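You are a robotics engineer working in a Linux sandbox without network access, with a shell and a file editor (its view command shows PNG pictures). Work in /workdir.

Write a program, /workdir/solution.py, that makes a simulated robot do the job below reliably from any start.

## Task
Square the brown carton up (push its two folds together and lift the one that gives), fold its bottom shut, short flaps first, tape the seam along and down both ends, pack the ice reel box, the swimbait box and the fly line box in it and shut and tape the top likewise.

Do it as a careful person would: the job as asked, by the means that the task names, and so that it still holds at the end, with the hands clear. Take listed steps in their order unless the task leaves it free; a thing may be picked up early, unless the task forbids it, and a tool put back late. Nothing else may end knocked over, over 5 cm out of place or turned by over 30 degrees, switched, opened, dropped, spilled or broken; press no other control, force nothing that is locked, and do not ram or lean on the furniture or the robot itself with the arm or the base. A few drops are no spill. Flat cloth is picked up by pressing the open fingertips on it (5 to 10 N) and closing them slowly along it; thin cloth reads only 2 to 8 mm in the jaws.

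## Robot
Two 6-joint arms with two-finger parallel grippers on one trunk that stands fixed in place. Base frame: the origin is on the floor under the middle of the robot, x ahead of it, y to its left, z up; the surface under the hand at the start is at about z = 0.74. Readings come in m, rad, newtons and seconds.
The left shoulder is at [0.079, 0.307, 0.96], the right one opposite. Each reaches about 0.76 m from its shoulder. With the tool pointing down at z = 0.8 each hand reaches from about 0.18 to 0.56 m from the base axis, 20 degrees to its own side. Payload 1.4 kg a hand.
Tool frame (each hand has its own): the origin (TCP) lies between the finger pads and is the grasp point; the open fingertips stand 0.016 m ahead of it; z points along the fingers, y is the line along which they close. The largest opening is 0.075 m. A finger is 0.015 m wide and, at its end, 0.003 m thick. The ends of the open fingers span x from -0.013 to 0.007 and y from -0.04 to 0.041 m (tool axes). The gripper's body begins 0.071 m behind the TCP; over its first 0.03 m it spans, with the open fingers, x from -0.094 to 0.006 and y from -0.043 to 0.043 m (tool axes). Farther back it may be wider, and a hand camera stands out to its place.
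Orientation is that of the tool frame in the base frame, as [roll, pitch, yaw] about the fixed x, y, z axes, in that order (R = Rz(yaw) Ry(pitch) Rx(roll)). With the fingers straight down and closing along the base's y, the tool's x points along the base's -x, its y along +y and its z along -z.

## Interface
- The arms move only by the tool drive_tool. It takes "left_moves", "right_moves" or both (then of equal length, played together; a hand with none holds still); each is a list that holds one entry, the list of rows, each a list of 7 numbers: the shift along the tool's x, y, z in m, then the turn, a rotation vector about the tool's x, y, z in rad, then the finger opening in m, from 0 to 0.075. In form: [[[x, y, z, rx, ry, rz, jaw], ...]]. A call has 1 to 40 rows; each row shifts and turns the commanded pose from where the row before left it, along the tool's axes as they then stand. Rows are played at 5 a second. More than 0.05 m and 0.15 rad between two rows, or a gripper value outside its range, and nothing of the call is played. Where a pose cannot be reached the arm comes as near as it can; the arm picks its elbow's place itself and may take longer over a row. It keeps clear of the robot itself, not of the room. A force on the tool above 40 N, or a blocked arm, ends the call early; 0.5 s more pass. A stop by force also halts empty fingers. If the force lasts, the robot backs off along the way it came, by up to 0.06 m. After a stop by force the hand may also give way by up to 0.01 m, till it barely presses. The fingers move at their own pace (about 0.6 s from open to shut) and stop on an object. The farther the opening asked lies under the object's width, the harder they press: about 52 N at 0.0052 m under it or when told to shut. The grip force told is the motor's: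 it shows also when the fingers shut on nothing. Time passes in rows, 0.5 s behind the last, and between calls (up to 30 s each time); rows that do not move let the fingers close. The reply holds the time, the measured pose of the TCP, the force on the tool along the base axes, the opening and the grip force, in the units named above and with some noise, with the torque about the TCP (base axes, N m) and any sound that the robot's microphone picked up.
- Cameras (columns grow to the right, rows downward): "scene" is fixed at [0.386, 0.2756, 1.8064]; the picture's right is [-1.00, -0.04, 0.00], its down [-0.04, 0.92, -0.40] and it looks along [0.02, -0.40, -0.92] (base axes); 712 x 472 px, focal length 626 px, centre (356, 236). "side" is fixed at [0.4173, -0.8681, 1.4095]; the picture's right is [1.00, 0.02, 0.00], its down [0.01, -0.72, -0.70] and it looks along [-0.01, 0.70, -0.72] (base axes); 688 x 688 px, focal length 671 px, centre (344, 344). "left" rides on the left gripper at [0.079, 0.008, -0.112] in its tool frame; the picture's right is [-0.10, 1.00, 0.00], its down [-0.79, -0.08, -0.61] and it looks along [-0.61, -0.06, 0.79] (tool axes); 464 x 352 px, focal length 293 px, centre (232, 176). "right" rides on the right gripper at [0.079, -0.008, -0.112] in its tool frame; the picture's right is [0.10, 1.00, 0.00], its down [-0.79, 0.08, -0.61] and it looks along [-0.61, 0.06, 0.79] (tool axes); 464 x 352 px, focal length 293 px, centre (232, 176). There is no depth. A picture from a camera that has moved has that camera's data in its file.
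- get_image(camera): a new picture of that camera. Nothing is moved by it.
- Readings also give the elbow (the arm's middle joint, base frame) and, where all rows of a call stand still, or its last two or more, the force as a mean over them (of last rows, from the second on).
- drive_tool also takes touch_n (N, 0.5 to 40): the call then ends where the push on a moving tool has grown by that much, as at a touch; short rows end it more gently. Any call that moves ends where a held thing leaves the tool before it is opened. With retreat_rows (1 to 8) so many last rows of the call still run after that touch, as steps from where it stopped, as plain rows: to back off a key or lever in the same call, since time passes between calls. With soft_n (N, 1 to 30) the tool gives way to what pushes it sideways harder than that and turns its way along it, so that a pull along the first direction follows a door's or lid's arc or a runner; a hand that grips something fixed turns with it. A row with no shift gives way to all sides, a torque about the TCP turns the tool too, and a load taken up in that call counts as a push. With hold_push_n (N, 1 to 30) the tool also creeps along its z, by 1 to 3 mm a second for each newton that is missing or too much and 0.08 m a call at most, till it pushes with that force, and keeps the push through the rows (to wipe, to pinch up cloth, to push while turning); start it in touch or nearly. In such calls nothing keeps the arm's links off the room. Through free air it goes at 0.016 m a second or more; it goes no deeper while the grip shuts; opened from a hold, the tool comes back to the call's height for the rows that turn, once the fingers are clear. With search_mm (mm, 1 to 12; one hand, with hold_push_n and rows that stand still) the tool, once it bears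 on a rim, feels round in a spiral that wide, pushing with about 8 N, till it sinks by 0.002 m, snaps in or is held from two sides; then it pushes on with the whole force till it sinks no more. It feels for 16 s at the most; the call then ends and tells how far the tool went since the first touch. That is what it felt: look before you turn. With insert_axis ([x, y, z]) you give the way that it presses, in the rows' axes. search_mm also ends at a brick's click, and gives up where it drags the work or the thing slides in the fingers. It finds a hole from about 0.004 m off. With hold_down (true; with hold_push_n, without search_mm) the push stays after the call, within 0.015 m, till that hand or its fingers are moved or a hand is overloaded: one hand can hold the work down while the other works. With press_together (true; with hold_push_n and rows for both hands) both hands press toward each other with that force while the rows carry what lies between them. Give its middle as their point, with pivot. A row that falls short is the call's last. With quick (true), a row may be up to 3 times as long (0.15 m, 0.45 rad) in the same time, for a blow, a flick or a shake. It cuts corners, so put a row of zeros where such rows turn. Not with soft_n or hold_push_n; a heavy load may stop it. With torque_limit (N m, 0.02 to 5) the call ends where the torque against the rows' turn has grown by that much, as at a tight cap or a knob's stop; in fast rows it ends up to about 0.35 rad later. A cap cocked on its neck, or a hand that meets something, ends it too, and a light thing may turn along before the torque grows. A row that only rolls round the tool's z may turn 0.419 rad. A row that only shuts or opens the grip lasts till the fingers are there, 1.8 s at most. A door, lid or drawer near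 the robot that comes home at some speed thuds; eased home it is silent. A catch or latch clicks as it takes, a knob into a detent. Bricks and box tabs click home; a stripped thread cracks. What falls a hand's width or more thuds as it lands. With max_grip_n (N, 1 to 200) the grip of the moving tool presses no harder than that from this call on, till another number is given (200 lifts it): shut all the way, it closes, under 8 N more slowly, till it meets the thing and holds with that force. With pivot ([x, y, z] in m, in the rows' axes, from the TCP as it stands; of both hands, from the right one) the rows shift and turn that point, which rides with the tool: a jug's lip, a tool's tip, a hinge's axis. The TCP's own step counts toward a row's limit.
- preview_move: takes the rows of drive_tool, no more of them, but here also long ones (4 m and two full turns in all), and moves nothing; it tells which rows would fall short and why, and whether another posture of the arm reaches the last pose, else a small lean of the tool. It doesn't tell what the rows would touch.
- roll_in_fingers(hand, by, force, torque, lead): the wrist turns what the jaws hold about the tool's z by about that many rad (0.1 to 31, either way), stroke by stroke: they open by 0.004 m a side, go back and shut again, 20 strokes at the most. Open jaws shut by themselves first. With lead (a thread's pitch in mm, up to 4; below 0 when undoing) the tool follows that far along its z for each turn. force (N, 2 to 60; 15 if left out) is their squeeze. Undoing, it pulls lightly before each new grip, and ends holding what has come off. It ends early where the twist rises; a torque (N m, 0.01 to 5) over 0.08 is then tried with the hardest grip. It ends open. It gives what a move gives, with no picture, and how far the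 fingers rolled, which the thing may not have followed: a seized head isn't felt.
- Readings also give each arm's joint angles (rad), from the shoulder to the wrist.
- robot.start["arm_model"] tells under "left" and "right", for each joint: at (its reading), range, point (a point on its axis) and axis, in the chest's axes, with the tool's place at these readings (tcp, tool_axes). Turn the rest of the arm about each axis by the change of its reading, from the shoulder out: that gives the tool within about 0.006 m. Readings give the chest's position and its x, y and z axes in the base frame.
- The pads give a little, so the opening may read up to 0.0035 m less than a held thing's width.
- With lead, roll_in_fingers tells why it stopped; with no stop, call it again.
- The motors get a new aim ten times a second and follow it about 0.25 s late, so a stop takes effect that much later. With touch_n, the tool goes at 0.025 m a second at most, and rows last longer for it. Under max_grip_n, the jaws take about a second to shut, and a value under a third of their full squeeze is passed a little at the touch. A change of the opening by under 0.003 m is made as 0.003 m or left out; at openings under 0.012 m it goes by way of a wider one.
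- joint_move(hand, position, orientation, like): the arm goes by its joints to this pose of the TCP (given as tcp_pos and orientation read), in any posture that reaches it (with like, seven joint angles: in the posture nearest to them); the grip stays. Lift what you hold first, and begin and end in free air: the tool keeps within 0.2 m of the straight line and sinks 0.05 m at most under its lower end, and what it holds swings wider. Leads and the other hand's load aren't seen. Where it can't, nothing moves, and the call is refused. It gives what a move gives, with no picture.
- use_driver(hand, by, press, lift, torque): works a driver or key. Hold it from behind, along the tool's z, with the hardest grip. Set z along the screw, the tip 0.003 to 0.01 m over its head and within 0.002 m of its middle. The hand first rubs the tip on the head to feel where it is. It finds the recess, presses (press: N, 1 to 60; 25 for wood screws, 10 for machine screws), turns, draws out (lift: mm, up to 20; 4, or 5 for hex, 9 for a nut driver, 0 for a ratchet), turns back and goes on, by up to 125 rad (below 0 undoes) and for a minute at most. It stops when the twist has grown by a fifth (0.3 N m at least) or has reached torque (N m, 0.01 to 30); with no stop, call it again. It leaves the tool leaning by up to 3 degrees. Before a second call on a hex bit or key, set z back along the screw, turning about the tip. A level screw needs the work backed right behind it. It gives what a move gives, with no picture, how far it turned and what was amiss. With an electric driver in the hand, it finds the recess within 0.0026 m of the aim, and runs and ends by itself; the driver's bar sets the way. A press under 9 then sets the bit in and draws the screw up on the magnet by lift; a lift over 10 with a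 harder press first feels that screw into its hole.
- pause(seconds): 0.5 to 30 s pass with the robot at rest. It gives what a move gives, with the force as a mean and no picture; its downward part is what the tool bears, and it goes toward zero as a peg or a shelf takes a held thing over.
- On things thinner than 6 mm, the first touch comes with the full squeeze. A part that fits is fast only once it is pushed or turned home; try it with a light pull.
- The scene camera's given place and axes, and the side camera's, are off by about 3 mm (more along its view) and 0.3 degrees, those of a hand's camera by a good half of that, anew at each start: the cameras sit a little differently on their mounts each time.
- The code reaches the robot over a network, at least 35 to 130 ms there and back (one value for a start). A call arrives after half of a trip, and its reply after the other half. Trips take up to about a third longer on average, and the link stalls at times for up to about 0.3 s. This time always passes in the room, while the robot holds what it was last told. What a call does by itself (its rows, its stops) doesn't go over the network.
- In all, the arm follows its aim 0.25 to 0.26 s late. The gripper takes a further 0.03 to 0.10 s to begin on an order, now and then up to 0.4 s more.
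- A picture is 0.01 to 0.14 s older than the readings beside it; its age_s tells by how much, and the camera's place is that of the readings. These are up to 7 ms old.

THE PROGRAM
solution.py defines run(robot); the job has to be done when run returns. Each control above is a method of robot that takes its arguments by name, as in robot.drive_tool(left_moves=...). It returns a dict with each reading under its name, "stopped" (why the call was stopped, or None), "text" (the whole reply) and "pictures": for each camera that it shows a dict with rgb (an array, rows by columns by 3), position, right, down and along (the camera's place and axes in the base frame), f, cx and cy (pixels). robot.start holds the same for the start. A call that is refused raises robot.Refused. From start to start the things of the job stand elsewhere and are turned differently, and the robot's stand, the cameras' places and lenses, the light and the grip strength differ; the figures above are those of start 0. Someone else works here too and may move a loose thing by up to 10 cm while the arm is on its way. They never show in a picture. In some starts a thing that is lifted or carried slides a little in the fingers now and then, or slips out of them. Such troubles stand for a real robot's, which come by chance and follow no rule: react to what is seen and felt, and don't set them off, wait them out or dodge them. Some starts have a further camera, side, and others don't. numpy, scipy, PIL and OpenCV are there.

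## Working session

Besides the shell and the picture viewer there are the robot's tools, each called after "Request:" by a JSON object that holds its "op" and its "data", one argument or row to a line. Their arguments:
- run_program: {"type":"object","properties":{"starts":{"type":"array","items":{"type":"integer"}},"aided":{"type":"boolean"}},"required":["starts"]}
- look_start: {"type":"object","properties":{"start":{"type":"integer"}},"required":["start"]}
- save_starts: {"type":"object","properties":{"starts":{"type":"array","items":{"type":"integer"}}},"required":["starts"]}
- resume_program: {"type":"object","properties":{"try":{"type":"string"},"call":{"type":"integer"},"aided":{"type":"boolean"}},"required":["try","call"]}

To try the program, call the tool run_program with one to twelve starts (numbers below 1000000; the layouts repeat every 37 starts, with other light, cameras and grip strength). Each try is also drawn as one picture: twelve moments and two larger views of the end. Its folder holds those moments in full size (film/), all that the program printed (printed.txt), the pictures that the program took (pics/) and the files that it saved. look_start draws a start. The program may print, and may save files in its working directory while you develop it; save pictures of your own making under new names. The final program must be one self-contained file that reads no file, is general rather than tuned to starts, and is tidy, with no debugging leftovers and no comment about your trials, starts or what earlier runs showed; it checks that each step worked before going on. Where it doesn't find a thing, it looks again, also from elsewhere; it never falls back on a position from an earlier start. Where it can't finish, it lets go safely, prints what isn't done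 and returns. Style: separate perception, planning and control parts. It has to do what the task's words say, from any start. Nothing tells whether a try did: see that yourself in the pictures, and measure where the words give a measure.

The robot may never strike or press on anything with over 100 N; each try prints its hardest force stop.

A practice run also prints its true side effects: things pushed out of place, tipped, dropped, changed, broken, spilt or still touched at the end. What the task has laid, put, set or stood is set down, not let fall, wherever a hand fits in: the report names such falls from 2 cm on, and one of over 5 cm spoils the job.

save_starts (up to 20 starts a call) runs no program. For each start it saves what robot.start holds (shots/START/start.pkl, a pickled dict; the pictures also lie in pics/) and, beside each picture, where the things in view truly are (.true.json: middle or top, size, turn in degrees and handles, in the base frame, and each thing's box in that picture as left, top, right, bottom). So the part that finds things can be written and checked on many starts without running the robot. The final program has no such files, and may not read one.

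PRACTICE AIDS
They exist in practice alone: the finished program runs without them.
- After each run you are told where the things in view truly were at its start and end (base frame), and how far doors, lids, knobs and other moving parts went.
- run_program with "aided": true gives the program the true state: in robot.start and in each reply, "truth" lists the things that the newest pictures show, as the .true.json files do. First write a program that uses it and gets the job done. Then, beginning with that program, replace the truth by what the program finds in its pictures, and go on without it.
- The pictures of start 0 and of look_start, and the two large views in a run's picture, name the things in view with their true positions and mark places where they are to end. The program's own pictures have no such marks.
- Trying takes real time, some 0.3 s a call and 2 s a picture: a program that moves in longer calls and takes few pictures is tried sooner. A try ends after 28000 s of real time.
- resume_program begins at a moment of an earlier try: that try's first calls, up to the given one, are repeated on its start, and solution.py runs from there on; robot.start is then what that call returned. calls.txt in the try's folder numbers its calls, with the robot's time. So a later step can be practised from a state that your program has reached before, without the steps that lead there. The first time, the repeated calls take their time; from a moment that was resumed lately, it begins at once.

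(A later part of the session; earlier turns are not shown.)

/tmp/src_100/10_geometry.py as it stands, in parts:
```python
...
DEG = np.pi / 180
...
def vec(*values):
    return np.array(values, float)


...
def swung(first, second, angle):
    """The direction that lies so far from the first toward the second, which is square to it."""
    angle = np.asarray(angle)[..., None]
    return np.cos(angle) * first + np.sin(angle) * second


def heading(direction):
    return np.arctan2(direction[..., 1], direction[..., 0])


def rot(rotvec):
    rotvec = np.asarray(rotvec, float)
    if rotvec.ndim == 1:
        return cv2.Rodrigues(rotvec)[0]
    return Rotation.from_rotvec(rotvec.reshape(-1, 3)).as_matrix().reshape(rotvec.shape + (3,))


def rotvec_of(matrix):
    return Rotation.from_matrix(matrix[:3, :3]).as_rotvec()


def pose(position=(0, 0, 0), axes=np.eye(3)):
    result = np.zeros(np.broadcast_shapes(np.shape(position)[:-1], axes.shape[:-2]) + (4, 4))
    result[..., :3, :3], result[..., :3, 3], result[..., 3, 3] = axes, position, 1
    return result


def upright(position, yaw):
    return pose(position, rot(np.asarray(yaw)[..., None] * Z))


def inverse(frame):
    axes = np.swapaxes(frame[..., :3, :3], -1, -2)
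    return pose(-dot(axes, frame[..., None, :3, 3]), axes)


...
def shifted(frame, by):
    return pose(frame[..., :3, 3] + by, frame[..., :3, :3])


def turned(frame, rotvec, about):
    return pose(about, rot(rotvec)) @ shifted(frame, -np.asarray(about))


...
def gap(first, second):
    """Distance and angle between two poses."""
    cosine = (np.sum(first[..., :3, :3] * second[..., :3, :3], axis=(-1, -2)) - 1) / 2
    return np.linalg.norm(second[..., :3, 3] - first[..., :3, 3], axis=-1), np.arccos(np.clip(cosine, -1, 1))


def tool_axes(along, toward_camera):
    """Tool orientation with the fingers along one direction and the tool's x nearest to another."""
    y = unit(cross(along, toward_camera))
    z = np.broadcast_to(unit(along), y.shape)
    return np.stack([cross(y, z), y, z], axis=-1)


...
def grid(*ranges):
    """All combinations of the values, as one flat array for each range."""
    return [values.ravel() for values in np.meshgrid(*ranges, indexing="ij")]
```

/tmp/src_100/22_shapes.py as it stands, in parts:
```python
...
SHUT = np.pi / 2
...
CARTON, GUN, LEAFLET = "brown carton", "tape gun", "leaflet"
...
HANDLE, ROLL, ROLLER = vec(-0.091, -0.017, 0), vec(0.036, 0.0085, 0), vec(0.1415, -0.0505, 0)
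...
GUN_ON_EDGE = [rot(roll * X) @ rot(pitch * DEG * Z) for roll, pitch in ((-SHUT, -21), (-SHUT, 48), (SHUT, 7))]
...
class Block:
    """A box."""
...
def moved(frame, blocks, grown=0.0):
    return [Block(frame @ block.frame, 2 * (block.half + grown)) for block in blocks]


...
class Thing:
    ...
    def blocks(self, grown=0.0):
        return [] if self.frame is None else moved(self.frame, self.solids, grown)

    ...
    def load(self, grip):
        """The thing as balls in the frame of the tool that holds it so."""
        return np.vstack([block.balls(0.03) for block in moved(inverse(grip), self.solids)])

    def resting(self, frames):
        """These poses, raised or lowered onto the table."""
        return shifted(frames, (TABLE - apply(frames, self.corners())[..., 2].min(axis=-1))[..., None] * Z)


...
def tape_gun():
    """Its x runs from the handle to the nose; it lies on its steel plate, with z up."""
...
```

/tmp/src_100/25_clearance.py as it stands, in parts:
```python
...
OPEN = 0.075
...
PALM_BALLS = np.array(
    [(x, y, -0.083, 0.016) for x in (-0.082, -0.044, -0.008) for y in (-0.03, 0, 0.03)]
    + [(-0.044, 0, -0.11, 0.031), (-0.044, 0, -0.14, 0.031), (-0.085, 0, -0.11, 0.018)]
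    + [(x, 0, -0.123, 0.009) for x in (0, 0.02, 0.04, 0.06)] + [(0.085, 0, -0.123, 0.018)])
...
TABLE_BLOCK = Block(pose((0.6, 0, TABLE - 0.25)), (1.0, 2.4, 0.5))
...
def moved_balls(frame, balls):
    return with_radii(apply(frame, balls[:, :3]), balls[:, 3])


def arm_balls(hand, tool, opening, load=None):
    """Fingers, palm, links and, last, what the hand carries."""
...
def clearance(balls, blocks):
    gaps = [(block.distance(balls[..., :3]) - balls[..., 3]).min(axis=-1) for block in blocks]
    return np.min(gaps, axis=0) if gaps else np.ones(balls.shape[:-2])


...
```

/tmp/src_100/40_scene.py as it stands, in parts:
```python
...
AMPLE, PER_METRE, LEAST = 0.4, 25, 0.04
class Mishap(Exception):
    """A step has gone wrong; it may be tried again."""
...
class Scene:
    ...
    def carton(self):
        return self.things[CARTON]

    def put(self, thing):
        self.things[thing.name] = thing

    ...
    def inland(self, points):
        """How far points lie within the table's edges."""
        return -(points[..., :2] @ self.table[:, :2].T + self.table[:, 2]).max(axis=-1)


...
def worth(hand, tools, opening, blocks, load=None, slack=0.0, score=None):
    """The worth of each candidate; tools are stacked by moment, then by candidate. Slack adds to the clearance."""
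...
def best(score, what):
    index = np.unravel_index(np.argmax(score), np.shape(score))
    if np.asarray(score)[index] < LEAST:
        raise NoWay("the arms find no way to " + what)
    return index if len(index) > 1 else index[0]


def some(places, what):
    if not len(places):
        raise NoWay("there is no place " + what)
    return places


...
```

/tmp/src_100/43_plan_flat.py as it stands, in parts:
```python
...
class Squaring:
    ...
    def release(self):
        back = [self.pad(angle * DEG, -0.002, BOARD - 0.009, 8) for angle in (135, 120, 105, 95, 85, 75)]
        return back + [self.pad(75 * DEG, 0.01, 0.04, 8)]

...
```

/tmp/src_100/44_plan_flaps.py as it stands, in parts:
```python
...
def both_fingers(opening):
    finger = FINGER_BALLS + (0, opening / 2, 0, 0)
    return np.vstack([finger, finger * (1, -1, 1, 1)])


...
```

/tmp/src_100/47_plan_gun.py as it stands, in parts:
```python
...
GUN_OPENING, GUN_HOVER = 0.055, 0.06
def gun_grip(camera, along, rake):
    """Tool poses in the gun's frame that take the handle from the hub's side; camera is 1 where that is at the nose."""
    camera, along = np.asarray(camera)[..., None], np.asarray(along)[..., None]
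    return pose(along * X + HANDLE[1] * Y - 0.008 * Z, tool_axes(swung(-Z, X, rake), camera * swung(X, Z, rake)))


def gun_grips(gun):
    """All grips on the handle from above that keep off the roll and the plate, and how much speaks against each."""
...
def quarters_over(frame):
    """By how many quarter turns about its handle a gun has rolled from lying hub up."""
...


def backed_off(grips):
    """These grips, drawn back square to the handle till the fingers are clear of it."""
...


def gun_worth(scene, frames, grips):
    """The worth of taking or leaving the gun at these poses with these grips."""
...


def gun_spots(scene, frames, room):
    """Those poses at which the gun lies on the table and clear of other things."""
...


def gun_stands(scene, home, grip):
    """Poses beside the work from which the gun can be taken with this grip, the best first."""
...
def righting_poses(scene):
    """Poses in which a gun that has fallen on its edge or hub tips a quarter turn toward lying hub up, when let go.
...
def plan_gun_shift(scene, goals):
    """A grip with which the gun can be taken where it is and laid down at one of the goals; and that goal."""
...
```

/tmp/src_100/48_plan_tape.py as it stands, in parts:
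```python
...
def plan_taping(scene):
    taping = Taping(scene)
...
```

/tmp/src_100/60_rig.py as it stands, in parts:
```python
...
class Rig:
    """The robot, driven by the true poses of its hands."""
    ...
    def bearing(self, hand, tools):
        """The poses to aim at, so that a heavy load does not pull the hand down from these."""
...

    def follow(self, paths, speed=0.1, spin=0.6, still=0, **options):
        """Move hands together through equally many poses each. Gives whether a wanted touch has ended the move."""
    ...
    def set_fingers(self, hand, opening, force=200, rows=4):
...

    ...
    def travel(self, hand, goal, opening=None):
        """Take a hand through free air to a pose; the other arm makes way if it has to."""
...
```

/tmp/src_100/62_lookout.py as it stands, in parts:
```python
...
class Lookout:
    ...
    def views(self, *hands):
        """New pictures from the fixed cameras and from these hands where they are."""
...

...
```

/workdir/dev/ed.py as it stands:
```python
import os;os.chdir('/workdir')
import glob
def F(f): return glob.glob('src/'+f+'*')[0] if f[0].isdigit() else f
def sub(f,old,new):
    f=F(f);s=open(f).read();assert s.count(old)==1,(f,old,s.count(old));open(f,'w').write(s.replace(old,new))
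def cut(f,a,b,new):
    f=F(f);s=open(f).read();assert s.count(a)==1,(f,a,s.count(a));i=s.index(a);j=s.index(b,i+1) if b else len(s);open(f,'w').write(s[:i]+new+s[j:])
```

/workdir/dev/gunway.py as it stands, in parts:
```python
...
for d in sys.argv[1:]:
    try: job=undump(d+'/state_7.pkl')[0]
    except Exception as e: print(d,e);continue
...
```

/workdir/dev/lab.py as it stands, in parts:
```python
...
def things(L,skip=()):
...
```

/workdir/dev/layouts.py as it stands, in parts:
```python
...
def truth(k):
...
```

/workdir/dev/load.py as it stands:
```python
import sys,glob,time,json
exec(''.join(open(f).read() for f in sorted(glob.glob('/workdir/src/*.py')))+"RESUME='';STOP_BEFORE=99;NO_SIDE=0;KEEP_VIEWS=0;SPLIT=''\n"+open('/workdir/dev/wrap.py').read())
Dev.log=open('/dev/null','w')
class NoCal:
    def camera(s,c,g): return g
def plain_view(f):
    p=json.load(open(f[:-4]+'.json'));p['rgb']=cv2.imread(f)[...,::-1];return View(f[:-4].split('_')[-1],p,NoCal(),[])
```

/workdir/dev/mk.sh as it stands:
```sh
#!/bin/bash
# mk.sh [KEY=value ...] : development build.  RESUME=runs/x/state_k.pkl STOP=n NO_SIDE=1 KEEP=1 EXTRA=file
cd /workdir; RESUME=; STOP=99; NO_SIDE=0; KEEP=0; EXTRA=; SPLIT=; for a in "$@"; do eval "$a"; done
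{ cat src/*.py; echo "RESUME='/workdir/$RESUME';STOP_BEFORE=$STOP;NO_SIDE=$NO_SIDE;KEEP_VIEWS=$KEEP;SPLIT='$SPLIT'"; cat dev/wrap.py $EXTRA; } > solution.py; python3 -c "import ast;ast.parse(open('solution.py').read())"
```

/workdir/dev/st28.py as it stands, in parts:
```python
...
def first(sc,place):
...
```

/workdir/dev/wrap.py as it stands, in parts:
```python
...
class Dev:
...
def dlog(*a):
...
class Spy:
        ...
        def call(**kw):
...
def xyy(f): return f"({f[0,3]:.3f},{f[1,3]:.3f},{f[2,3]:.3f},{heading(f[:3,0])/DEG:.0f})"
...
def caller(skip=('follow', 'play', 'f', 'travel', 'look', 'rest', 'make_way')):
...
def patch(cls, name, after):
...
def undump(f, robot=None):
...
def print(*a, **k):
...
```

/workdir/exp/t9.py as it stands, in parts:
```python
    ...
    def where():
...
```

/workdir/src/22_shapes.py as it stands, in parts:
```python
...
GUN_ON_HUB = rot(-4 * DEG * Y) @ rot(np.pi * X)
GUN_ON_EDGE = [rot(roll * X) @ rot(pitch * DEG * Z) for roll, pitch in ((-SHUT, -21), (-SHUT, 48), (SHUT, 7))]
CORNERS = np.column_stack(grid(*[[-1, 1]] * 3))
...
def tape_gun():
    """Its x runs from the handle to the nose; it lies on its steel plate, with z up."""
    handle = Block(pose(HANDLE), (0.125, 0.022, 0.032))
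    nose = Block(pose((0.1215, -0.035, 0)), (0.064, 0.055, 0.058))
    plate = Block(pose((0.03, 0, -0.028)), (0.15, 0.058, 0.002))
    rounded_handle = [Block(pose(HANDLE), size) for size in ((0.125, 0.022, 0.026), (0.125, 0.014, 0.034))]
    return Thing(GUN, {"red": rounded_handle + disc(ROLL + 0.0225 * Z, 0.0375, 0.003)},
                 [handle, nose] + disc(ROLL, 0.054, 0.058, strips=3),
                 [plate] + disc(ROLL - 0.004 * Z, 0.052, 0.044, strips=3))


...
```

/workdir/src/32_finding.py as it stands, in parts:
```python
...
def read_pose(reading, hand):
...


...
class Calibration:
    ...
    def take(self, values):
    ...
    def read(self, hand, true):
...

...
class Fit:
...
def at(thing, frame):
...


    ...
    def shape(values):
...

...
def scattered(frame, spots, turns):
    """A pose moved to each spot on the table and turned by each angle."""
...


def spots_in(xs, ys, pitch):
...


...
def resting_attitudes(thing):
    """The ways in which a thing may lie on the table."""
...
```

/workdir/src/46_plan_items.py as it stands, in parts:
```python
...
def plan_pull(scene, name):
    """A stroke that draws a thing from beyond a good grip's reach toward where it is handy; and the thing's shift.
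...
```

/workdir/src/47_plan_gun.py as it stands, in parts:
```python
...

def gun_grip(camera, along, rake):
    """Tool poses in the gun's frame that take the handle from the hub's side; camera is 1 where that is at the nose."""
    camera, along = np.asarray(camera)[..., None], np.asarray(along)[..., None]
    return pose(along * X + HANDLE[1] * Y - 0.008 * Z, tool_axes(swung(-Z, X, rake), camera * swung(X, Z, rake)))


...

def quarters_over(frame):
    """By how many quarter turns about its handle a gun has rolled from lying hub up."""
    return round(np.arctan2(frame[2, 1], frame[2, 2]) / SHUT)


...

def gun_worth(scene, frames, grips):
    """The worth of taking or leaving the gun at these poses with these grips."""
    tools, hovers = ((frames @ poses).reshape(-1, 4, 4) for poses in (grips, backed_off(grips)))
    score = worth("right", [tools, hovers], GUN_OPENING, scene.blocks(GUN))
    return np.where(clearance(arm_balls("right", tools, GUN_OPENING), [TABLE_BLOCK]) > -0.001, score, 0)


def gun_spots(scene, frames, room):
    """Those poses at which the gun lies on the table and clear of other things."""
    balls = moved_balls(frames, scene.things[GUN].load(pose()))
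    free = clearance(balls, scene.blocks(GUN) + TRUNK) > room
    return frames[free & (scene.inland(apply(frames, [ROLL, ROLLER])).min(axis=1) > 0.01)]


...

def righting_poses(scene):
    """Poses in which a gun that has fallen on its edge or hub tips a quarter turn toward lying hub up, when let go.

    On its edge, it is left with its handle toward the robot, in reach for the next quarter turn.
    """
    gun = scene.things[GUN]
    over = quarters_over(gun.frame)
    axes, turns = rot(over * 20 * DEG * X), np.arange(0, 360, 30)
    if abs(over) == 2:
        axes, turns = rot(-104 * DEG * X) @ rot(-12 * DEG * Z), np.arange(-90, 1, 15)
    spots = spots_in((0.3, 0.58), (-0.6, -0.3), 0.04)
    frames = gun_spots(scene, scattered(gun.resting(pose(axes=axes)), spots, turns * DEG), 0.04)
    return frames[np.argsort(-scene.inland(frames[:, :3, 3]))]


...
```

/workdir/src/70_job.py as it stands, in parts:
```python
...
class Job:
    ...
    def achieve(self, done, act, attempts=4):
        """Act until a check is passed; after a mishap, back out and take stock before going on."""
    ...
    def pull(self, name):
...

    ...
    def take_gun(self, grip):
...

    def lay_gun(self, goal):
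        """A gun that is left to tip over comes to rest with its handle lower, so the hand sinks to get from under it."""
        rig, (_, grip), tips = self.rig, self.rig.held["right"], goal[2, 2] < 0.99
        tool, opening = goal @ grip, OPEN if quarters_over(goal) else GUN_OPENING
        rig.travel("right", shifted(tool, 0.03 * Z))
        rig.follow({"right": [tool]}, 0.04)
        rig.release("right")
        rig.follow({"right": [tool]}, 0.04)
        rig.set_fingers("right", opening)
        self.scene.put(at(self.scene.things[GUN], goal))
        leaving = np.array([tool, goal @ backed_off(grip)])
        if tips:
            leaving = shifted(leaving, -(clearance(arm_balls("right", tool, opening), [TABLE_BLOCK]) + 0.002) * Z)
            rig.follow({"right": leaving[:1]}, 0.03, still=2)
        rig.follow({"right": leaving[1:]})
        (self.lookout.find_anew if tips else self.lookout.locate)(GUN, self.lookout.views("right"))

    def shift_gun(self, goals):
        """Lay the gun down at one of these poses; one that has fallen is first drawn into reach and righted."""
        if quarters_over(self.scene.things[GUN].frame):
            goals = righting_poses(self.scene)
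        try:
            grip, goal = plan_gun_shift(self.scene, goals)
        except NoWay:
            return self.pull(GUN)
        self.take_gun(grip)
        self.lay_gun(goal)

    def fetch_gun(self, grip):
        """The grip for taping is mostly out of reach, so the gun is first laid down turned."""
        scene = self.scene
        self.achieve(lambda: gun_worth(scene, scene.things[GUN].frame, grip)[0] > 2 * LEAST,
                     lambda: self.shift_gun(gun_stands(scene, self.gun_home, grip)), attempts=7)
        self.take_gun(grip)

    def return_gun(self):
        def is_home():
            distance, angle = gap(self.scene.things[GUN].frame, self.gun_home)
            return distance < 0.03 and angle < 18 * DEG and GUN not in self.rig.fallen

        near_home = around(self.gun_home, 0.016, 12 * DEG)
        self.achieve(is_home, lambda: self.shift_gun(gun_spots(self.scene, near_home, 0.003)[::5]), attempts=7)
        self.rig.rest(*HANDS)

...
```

View /workdir/v/a.jpg

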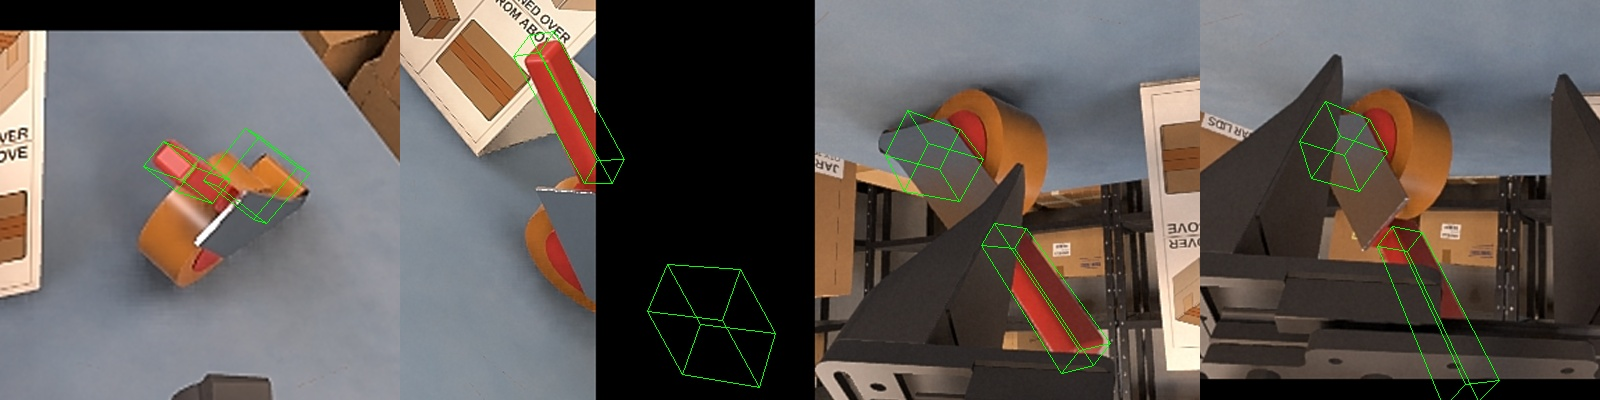

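```bash
cd /workdir && python3 - <<'P'
import sys; sys.path.insert(0,'dev')
from ed import *
sub('22','''    nose = Block(pose((0.1215, -0.035, 0)), (0.064, 0.055, 0.058))
''','''    nose = [Block(pose((0.107, -0.035, 0)), (0.036, 0.055, 0.058)), Block(pose(ROLLER), (0.024, 0.024, 0.058))]
''')
sub('22','''[handle, nose] + disc''','''[handle] + nose + disc''')
sub('22','(-SHUT, 48)','(-SHUT, 47)')
P
cat > dev/gunmap.py <<'P'
"""gunmap.py RUNDIR N SEED: can the planner recover a fallen gun?  Perfect execution is supposed."""
exec(open('/workdir/dev/load.py').read())
job=undump(sys.argv[1]+'/state_7.pkl')[0];rig,scene=job.rig,job.scene;rig.calibration.take(rig.calibration.values)
grip=plan_taping(scene)[1].grip;rnd=np.random.default_rng(int(sys.argv[3]));gun=scene.things[GUN];gun=at(tape_gun(),gun.frame)
print('leaf',xyy(scene.things[LEAFLET].frame))
for name,a in zip('ABCDE',resting_attitudes(gun)):
    o=[]
    while len(o)<int(sys.argv[2]):
        f=gun.resting(upright(vec(rnd.uniform(.35,.72),rnd.uniform(-.66,-.25),0),rnd.uniform(-np.pi,np.pi))@pose(axes=a));scene.put(at(gun,f))
        if not len(gun_spots(scene,f[None],0.003)): continue
        steps=''
        for k in range(7):
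            f0=scene.things[GUN].frame
            if gun_worth(scene,f0,grip)[0]>2*LEAST: steps+='.';break
            try:
                over=quarters_over(f0)
                try:
                    g,goal=plan_gun_shift(scene,righting_poses(scene) if over else gun_stands(scene,job.gun_home,grip));steps+='s'
                    if goal[2,2]<.99: goal=gun.resting(upright(goal[:3,3],heading(goal[:3,0]))@pose(axes=GUN_ON_EDGE[0] if quarters_over(goal) else np.eye(3)))
                except NoWay:
                    goal=shifted(f0,plan_pull(scene,GUN)[1]);steps+='p'
                scene.put(at(gun,goal))
            except Mishap as e: steps+='X';break
        o.append(steps if steps[-1]=='.' and 'p' not in steps else f'{steps}({f[0,3]:.2f},{f[1,3]:.2f},{heading(f[:3,0])/DEG:.0f})')
    print(name,' '.join(o),flush=True)
P
(timeout 570 python3 dev/gunmap.py runs/099_start58 14 1 > /tmp/g1.txt 2>&1 &); timeout 560 python3 dev/gunmap.py runs/099_start61 14 2; cat /tmp/g1.txt
```

```text
leaf (0.706,-0.135,0.740,8)
A s. s. ps.(0.51,-0.39,-28) s. ps.(0.61,-0.62,-142) s. s. p.(0.63,-0.49,-109) . s. s. s. . s.
B ppsss.(0.66,-0.61,-159) pppsss.(0.71,-0.48,-65) sss. psss.(0.43,-0.48,-71) psss.(0.58,-0.54,147) ppsss.(0.71,-0.64,-105) psss.(0.56,-0.34,-157) sss. sss. psss.(0.65,-0.44,105) ppsss.(0.71,-0.64,138) psss.(0.56,-0.37,-111) psss.(0.55,-0.54,-142) sss.
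C ppss.(0.65,-0.61,168) ppss.(0.70,-0.56,51) ss. ss. pss.(0.61,-0.29,-93) ss. pss.(0.71,-0.55,-87) sp.(0.51,-0.54,54) ss. ppss.(0.60,-0.46,149) pss.(0.42,-0.63,119) pppss.(0.71,-0.65,104) ppppppp(0.62,-0.29,-83) ppsp.(0.61,-0.56,-153)
D . sp.(0.45,-0.46,141) ss. ss. ppss.(0.65,-0.41,-78) . sp.(0.62,-0.55,-176) ss. ss. ss. pss.(0.44,-0.63,-119) pss.(0.48,-0.62,-126) ss. ss.
E ppss.(0.59,-0.57,158) ss. ss. pps.(0.65,-0.47,-80) pss.(0.51,-0.55,84) ss. pss.(0.46,-0.64,92) ss. ppss.(0.66,-0.52,125) ppss.(0.37,-0.45,-87) pss.(0.51,-0.57,142) ss. ss. pss.(0.47,-0.36,-142)
leaf (0.710,-0.273,0.740,3)
A s. s. s. s. p.(0.54,-0.61,44) s. . ps.(0.57,-0.55,122) s. ps.(0.64,-0.58,109) s. pp.(0.45,-0.66,52) s. pps.(0.66,-0.63,117)
B sss. sss. psss.(0.35,-0.55,-28) sss. sss. sss. sss. sss. sss. sss. psps.(0.53,-0.57,-132) ppsps.(0.66,-0.61,84) sps.(0.42,-0.50,-97) ppsss.(0.66,-0.50,171)
C ss. ppppppp(0.46,-0.50,159) pss.(0.48,-0.40,-43) ppppppp(0.49,-0.45,-174) pss.(0.63,-0.48,-105) ss. pppsps.(0.72,-0.55,126) ss. ss. ss. s. ss. s. ppppppp(0.56,-0.59,163)
D ps.(0.62,-0.55,-132) s. sps.(0.66,-0.28,-172) ps.(0.57,-0.55,-85) . s. s. ppppppp(0.43,-0.49,-13) s. ps.(0.66,-0.63,-147) pss.(0.40,-0.50,-58) s. s. s.
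E pss.(0.60,-0.38,-121) ppss.(0.63,-0.63,-120) s. s. ss. s. ppss.(0.49,-0.64,50) pss.(0.45,-0.54,117) ppss.(0.63,-0.61,110) s. s. s. pppss.(0.66,-0.64,118) s.
```

```bash
cd /workdir && python3 - <<'P'
import sys; sys.path.insert(0,'dev')
from ed import *
cut('47','''def gun_worth(''','''def gun_spots(''','''def gun_worth(scene, frames, grips):
    """The worth of taking or leaving the gun at these poses with these grips."""
    tools, hovers = ((frames @ poses).reshape(-1, 4, 4) for poses in (grips, backed_off(grips)))
    score = worth("right", [tools, hovers], GUN_OPENING, scene.blocks(GUN))
    score[clearance(arm_balls("right", tools, GUN_OPENING), [TABLE_BLOCK]) < -0.001] = 0
    return score.reshape((frames @ grips).shape[:-2])


''')
cut('47','''def righting_poses(''',None,'''def open_spots(scene, axes, turns):
    """Poses with free table all round for a gun with these axes, turned by these angles; those most inland first."""
    spots = spots_in((0.3, 0.58), (-0.6, -0.3), 0.04)
    frames = gun_spots(scene, scattered(scene.things[GUN].resting(pose(axes=axes)), spots, turns * DEG), 0.04)
    return some(frames[np.argsort(-scene.inland(frames[:, :3, 3]))], "to lay the " + GUN)


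def righting_poses(scene):
    """Poses in which a gun that has fallen on its edge or hub tips a quarter turn toward lying hub up, when let go.

    On its edge, it is left with its handle toward the robot, in reach for the next quarter turn.
    """
    over = quarters_over(scene.things[GUN].frame)
    if abs(over) == 2:
        return open_spots(scene, rot(-104 * DEG * X) @ rot(-12 * DEG * Z), np.arange(-90, 1, 15))
    return open_spots(scene, rot(over * 20 * DEG * X), np.arange(0, 360, 30))


def plan_gun_shift(scene, goals):
    """A grip with which the gun can be taken where it is and laid down at one of the goals; and that goal."""
    grips, costs = gun_grips(scene.things[GUN])
    score = np.minimum(gun_worth(scene, scene.things[GUN].frame, grips), gun_worth(scene, goals[:, None], grips))
    rating = 1 + np.minimum(score, 0.2) - costs - np.linspace(0, 0.07, len(goals))[:, None]
    goal, grip = best(some(np.where(score > LEAST, rating, 0), "to lay the " + GUN), "move the " + GUN)
    return grips[grip], goals[goal]


def plan_righting(scene):
    """A grip and a goal that right a fallen gun by a quarter turn, or else lay it where that can be done next."""
    gun, goals = scene.things[GUN], righting_poses(scene)
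    with contextlib.suppress(NoWay):
        return plan_gun_shift(scene, goals)
    grips = gun_grips(gun)[0]
    grips = some(grips[gun_worth(scene, goals[:, None], grips).max(axis=0) > 1.5 * LEAST], "to right the " + GUN)
    stands = open_spots(scene, gun.frame[:3, :3], np.arange(0, 360, 30))
    return plan_gun_shift(scene, stands[gun_worth(scene, stands[:, None], grips).max(axis=1) > 3 * LEAST])


''')
cut('70','''    def lay_gun(self, goal):''','''    def return_gun(''','''    def lay_gun(self, goal):
        """A gun that is left to tip over would come to rest on the lower finger, so that sinks to the table first."""
        rig, (_, grip) = self.rig, self.rig.held["right"]
        tool, hover = goal @ grip, goal @ backed_off(grip)
        tips = abs(tool[2, 1]) > 0.5
        opening = OPEN if tips and quarters_over(goal) else GUN_OPENING
        rig.travel("right", shifted(tool, 0.03 * Z))
        rig.follow({"right": [tool]}, 0.04)
        rig.release("right")
        rig.follow({"right": [tool]}, 0.04)
        rig.set_fingers("right", opening)
        self.scene.put(at(self.scene.things[GUN], goal))
        if tips:
            sink = clearance(arm_balls("right", tool, opening), [TABLE_BLOCK]) + 0.002
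            rig.follow({"right": [shifted(tool, -sink * Z)]}, 0.03, still=2)
            hover = shifted(hover, -sink * Z)
        rig.follow({"right": [hover]})
        (self.lookout.find_anew if tips else self.lookout.locate)(GUN, self.lookout.views("right"))

    def shift_gun(self, goals):
        """Lay the gun down at one of these poses; one that has fallen is first drawn into reach and righted."""
        scene = self.scene
        try:
            grip, goal = plan_righting(scene) if quarters_over(scene.things[GUN].frame) else plan_gun_shift(scene, goals)
        except NoWay:
            return self.pull(GUN)
        self.take_gun(grip)
        self.lay_gun(goal)

    def fetch_gun(self, grip):
        """The grip for taping is mostly out of reach, so the gun is first laid down turned."""
        def is_handy():
            frame = self.scene.things[GUN].frame
            return not quarters_over(frame) and gun_worth(self.scene, frame, grip) > 2 * LEAST

        self.achieve(is_handy, lambda: self.shift_gun(gun_stands(self.scene, self.gun_home, grip)), attempts=10)
        self.take_gun(grip)

''')
sub('70','''0.003)[::5]), attempts=7)''','''0.003)[::5]), attempts=10)''')
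s=open('dev/gunmap.py').read()
s=s.replace("if gun_worth(scene,f0,grip)[0]>2*LEAST","if not quarters_over(f0) and gun_worth(scene,f0,grip)>2*LEAST")
s=s.replace("g,goal=plan_gun_shift(scene,righting_poses(scene) if over else gun_stands(scene,job.gun_home,grip));steps+='s'","g,goal=plan_righting(scene) if over else plan_gun_shift(scene,gun_stands(scene,job.gun_home,grip));tips=abs((goal@g)[2,1])>.5;steps+='r' if tips else 's'")
s=s.replace("if goal[2,2]<.99:","if tips:").replace('range(7)','range(9)').replace("and 'p' not in steps","and len(steps)<6")
open('dev/gunmap.py','w').write(s)
P
grep -n "gun_worth\|def is_handy" src/* | cut -c1-150
(timeout 570 python3 dev/gunmap.py runs/099_start58 14 1 > /tmp/g1.txt 2>&1 &); time timeout 560 python3 dev/gunmap.py runs/099_start61 14 2; sleep 20; cat /tmp/g1.txt
```

```text
src/47_plan_gun.py:35:def gun_worth(scene, frames, grips):
src/47_plan_gun.py:55:    score = gun_worth(scene, frames, grip)
src/47_plan_gun.py:82:    score = np.minimum(gun_worth(scene, scene.things[GUN].frame, grips), gun_worth(scene, goals[:, None], grips))
src/47_plan_gun.py:94:    grips = some(grips[gun_worth(scene, goals[:, None], grips).max(axis=0) > 1.5 * LEAST], "to right the " + GUN)
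src/47_plan_gun.py:96:    return plan_gun_shift(scene, stands[gun_worth(scene, stands[:, None], grips).max(axis=1) > 3 * LEAST])
src/49_plan_places.py:64:def is_handy(scene, name):
src/70_job.py:404:        def is_handy():
src/70_job.py:406:            return not quarters_over(frame) and gun_worth(self.scene, frame, grip) > 2 * LEAST
leaf (0.706,-0.135,0.740,8)
A s. s. ps. s. ps. s. s. p. . s. s. s. . s.
B pprrs.(0.66,-0.61,-159) ppprrs.(0.71,-0.48,-65) rrs. prrs. prrs. pprrs.(0.71,-0.64,-105) prrs. rrs. rrs. prrs. pprrs.(0.71,-0.64,138) prrs. prrs. rrs.
C pprs. pprs. rs. rs. prs. rs. prs. rp. rs. pprs. prs. ppprs.(0.71,-0.65,104) ppppppppp(0.62,-0.29,-83) pprp.
D pr. rp. rs. rs. pprs. pprs. rp. rs. rs. rs. prs. prs. rs. rs.
E pprs. rs. rs. ppr. prs. rs. prs. rs. pprs. pprs. prs. rs. rs. prs.
leaf (0.710,-0.273,0.740,3)
A s. s. s. s. p. s. . ps. s. ps. s. pp. s. pps.
B rrs. rrs. prrs. rrs. rrs. rrs. rrs. rrs. rrs. rrs. prpr. pprpr.(0.66,-0.61,84) rpr. pprrs.(0.66,-0.50,171)
C rs. ppppppppp(0.46,-0.50,159) prs. ppppppppp(0.49,-0.45,-174) prs. rs. ppprps.(0.72,-0.55,126) rs. rs. rs. r. rs. r. ppppppppp(0.56,-0.59,163)
D pr. r. rps. pr. r. r. r. ppppppppp(0.43,-0.49,-13) r. pr. prs. r. r. r.
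E prs. pprs. r. r. rs. r. pprs. prs. pprs. r. r. r. ppprs.(0.66,-0.64,118) r.
real	4m14.702s
user	4m5.889s
sys	0m5.741s
```

```bash
cd /workdir && sed -i 's/def is_handy():/def is_ready():/; s/self.achieve(is_handy, lambda: self.shift_gun/self.achieve(is_ready, lambda: self.shift_gun/' src/70_job.py && cat > /tmp/t.py <<'P'
exec(open('/workdir/dev/load.py').read())
for run,a,x,y,h in (('58',2,.46,-.5,159),('58',2,.40,-.48,170),('58',3,.43,-.49,-13),('61',2,.42,-.48,-83),('61',1,.43,-.48,-71)):
    job=undump(f'/workdir/runs/099_start{run}/state_7.pkl')[0];rig,scene=job.rig,job.scene;rig.calibration.take(rig.calibration.values)
    gun=tape_gun();gun=at(gun,gun.resting(upright(vec(x,y,0),h*DEG)@pose(axes=resting_attitudes(gun)[a])));scene.put(gun)
    grips,costs=gun_grips(gun);here=gun_worth(scene,gun.frame,grips);goals=righting_poses(scene)
    ends=gun_worth(scene,goals[:,None],grips).max(axis=0)
    stands=open_spots(scene,gun.frame[:3,:3],np.arange(0,360,30));W=gun_worth(scene,stands[:,None],grips)
    good=W[:,ends>.06].max(axis=1)
    print(a,x,y,h,'grips',len(grips),'here',(here>LEAST).sum(),here.max().round(2),'righting',(ends>.06).sum(),'stands',len(stands),'good',(good>.12).sum(),np.unique(np.int32(heading(stands[good>.12][:,:3,0])/DEG)),
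      'reached',np.unique(np.int32(heading(stands[np.minimum(W,here).max(axis=1)>LEAST][:,:3,0])/DEG)))
P
python3 /tmp/t.py; cat src/20_arm.py | sed -n 4,22p
```

```text
2 0.46 -0.5 159 grips 37 here 0 0.0 righting 37 stands 269 good 186 [-171 -141 -111  -81  -50  -21    9   38   69   99  128  159] reached []
2 0.4 -0.48 170 grips 37 here 4 0.34 righting 37 stands 269 good 186 [-160 -130 -100  -70  -40  -10   20   49   79  110  140  170] reached [-160 -130 -100  -70   20   49   79  110  140  170]
3 0.43 -0.49 -13 grips 37 here 0 -0.1 righting 37 stands 254 good 123 [-162 -133 -103  -72  -43  -12   16   46   76  106  137  167] reached []
2 0.42 -0.48 -83 grips 37 here 0 0.0 righting 37 stands 370 good 271 [-173 -142 -113  -83  -53  -23    6   36   67   97  127  156] reached []
1 0.43 -0.48 -71 grips 33 here 0 0.0 righting 22 stands 328 good 283 [-161 -131 -101  -71  -40  -11   18   48   79  109  139  169] reached []

ARM_BASE = {"left": vec(0.06, 0.3, 0.96), "right": vec(0.06, -0.3, 0.96)}
SHOULDER_OFFSET, UPPER_ARM, FOREARM, FOREARM_BEND, WRIST_LINK = 0.02, 0.264, 0.2522, 0.2403, 0.074
WRIST_IN_TOOL = vec(-0.044, 0, -0.1663)
TIP = vec(-0.003, 0, 0.016)
JOINT_LOW = vec(-2.58, -1.535, 0.30, -1.535, -1.535, -2.059)
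JOINT_HIGH = vec(2.58, 2.059, 3.054, 1.535, 1.535, 2.059)
SERVO_GIVE = 1 / vec(320, 400, 300, 15, 15, 15)
LINK_GIVE = vec(1.5, 1.7, 0.7, 8, 8, 8) / 1000
LINK_MASSES = vec(1.0, 1.0, 0.35, 0.35, 0.6)
# The errors of the pose of each arm's base and of its joint angles; set by the calibration.
ARM_ERRORS = dict.fromkeys(HANDS, (np.eye(4), np.zeros(6)))


def arm_posture(hand, tool):
    """Joint angles (yaw, shoulder, elbow, wrist pitch, wrist yaw, roll) and the arm's corner points."""
    centre = apply(tool, WRIST_IN_TOOL)
    yaw = heading(centre - ARM_BASE[hand])
    out = swung(X, Y, yaw)
```

```bash
cd /workdir && python3 - <<'P'
import sys; sys.path.insert(0,'dev')
from ed import *
cut('47','''def gun_grip(camera''','''def quarters_over(''','''def gun_grip(camera, along, rake, depth=0.008):
    """Tool poses in the gun's frame that take the handle from the hub's side; camera is 1 where that is at the nose."""
    camera, along, depth = (np.asarray(values)[..., None] for values in (camera, along, depth))
    return pose(along * X + HANDLE[1] * Y - depth * Z, tool_axes(swung(-Z, X, rake), camera * swung(X, Z, rake)))


def gun_grips(gun):
    """All grips on the handle from above that keep off the roll and the plate, and how much speaks against each."""
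    over = quarters_over(gun.frame)
    camera, along, rake, depth = grid(vec(-1, 1), vec(-0.115, -0.09, -0.075, -0.045), np.arange(-40, 41, 10) * DEG,
                                      vec(0.008, 0) if over else vec(0.008))
    grips = turned(gun_grip(camera, along, rake, depth), -over * SHUT * X, HANDLE)
    hand = moved_balls(grips, np.vstack([both_fingers(GUN_OPENING), PALM_BALLS]))
    room = clearance(hand, gun.solids + moved(pose(), gun.screens[:1] if over else [], 0.003))
    costs = np.abs(along + 0.045) + 0.05 * np.abs(rake) + 10 * np.maximum(0.008 - room, 0) + 3 * (0.008 - depth)
    return grips[room > 0.002], costs[room > 0.002]


''')
P
python3 /tmp/t.py | cut -c1-90
cat > exp/drop.py <<'P'
# the gun is let go at a random point of its way to the strip's start, DROPS times
DROPS = 4; Dev.drops = 0; Dev.rnd = None
_follow2 = Rig.follow
def f(s, paths, *a, **k):
    who = caller()
    if not (who.startswith('tape:') and 'travel' in who and s.held.get('right') and 'right' in paths and Dev.drops < DROPS): return _follow2(s, paths, *a, **k)
    Dev.rnd = Dev.rnd or np.random.default_rng(int(abs(s.scene.carton.frame[0, 3]) * 1e7)); Dev.drops += 1
    path = list(paths['right']); n = int(Dev.rnd.uniform(.25, 1.1) * len(path)); n = min(n, len(path) - 1)
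    _follow2(s, {'right': path[:max(n - 3, 1)]}, *a)
    name, grip = s.held['right']; keep_bearing = s.bearing
    rows, sent = [], s.sent['right']
    aims = s.calibration.read('right', s.bearing('right', np.array([path[min(max(n - 3, 1) + i, len(path) - 1)] for i in range(7)])))
    for i, aim in enumerate(aims):
        step, sent = inverse(sent) @ aim, aim
        rows.append([float(v) for v in (*step[:3, 3], *rotvec_of(step), .045 if i >= 2 else 0)])
    s.call(s.robot.drive_tool, right_moves=[rows]); s.sent['right'] = read_pose(s.reading, 'right')
    s.call(s.robot.pause, seconds=1.5)
    s.call(s.robot.drive_tool, right_moves=[[[0.] * 7] * 4])
    dlog('DROP', Dev.drops, f'{n}/{len(path)}', 'held' if s.held else '', s.gap('right'))
    raise Mishap('dropped on purpose')
Rig.follow = f
def gun_note(s, r, *a):
    if GUN in (r.name,) and GUN in Dev.truth:
        t = Dev.truth[GUN]; dlog('GUNPOSE over', quarters_over(r.frame), f'pitch {np.arcsin(r.frame[2, 0]) / DEG:.0f}', t['centre'], t['yaw'], t['tilt'], t.get('handles'), '' if GUN in Dev.fresh else 'stale')
patch(Lookout, 'search', gun_note)
patch(Job, 'pull', lambda s, r, n: dlog('PULLED', n))
patch(Job, 'lay_gun', lambda s, r, g: dlog('LAID', xyy(g), quarters_over(g), round(g[2, 2], 2)))
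P
bash dev/mk.sh STOP=8 EXTRA=exp/drop.py
```

```text
2 0.46 -0.5 159 grips 76 here 0 0.0 righting 74 stands 269 good 186 [-171 -141 -111  -81  
2 0.4 -0.48 170 grips 76 here 7 0.34 righting 74 stands 269 good 186 [-160 -130 -100  -70 
3 0.43 -0.49 -13 grips 76 here 0 -0.1 righting 74 stands 254 good 123 [-162 -133 -103  -72
2 0.42 -0.48 -83 grips 76 here 0 0.0 righting 76 stands 370 good 271 [-173 -142 -113  -83 
1 0.43 -0.48 -71 grips 68 here 0 0.0 righting 47 stands 328 good 294 [-161 -131 -101  -71 
```

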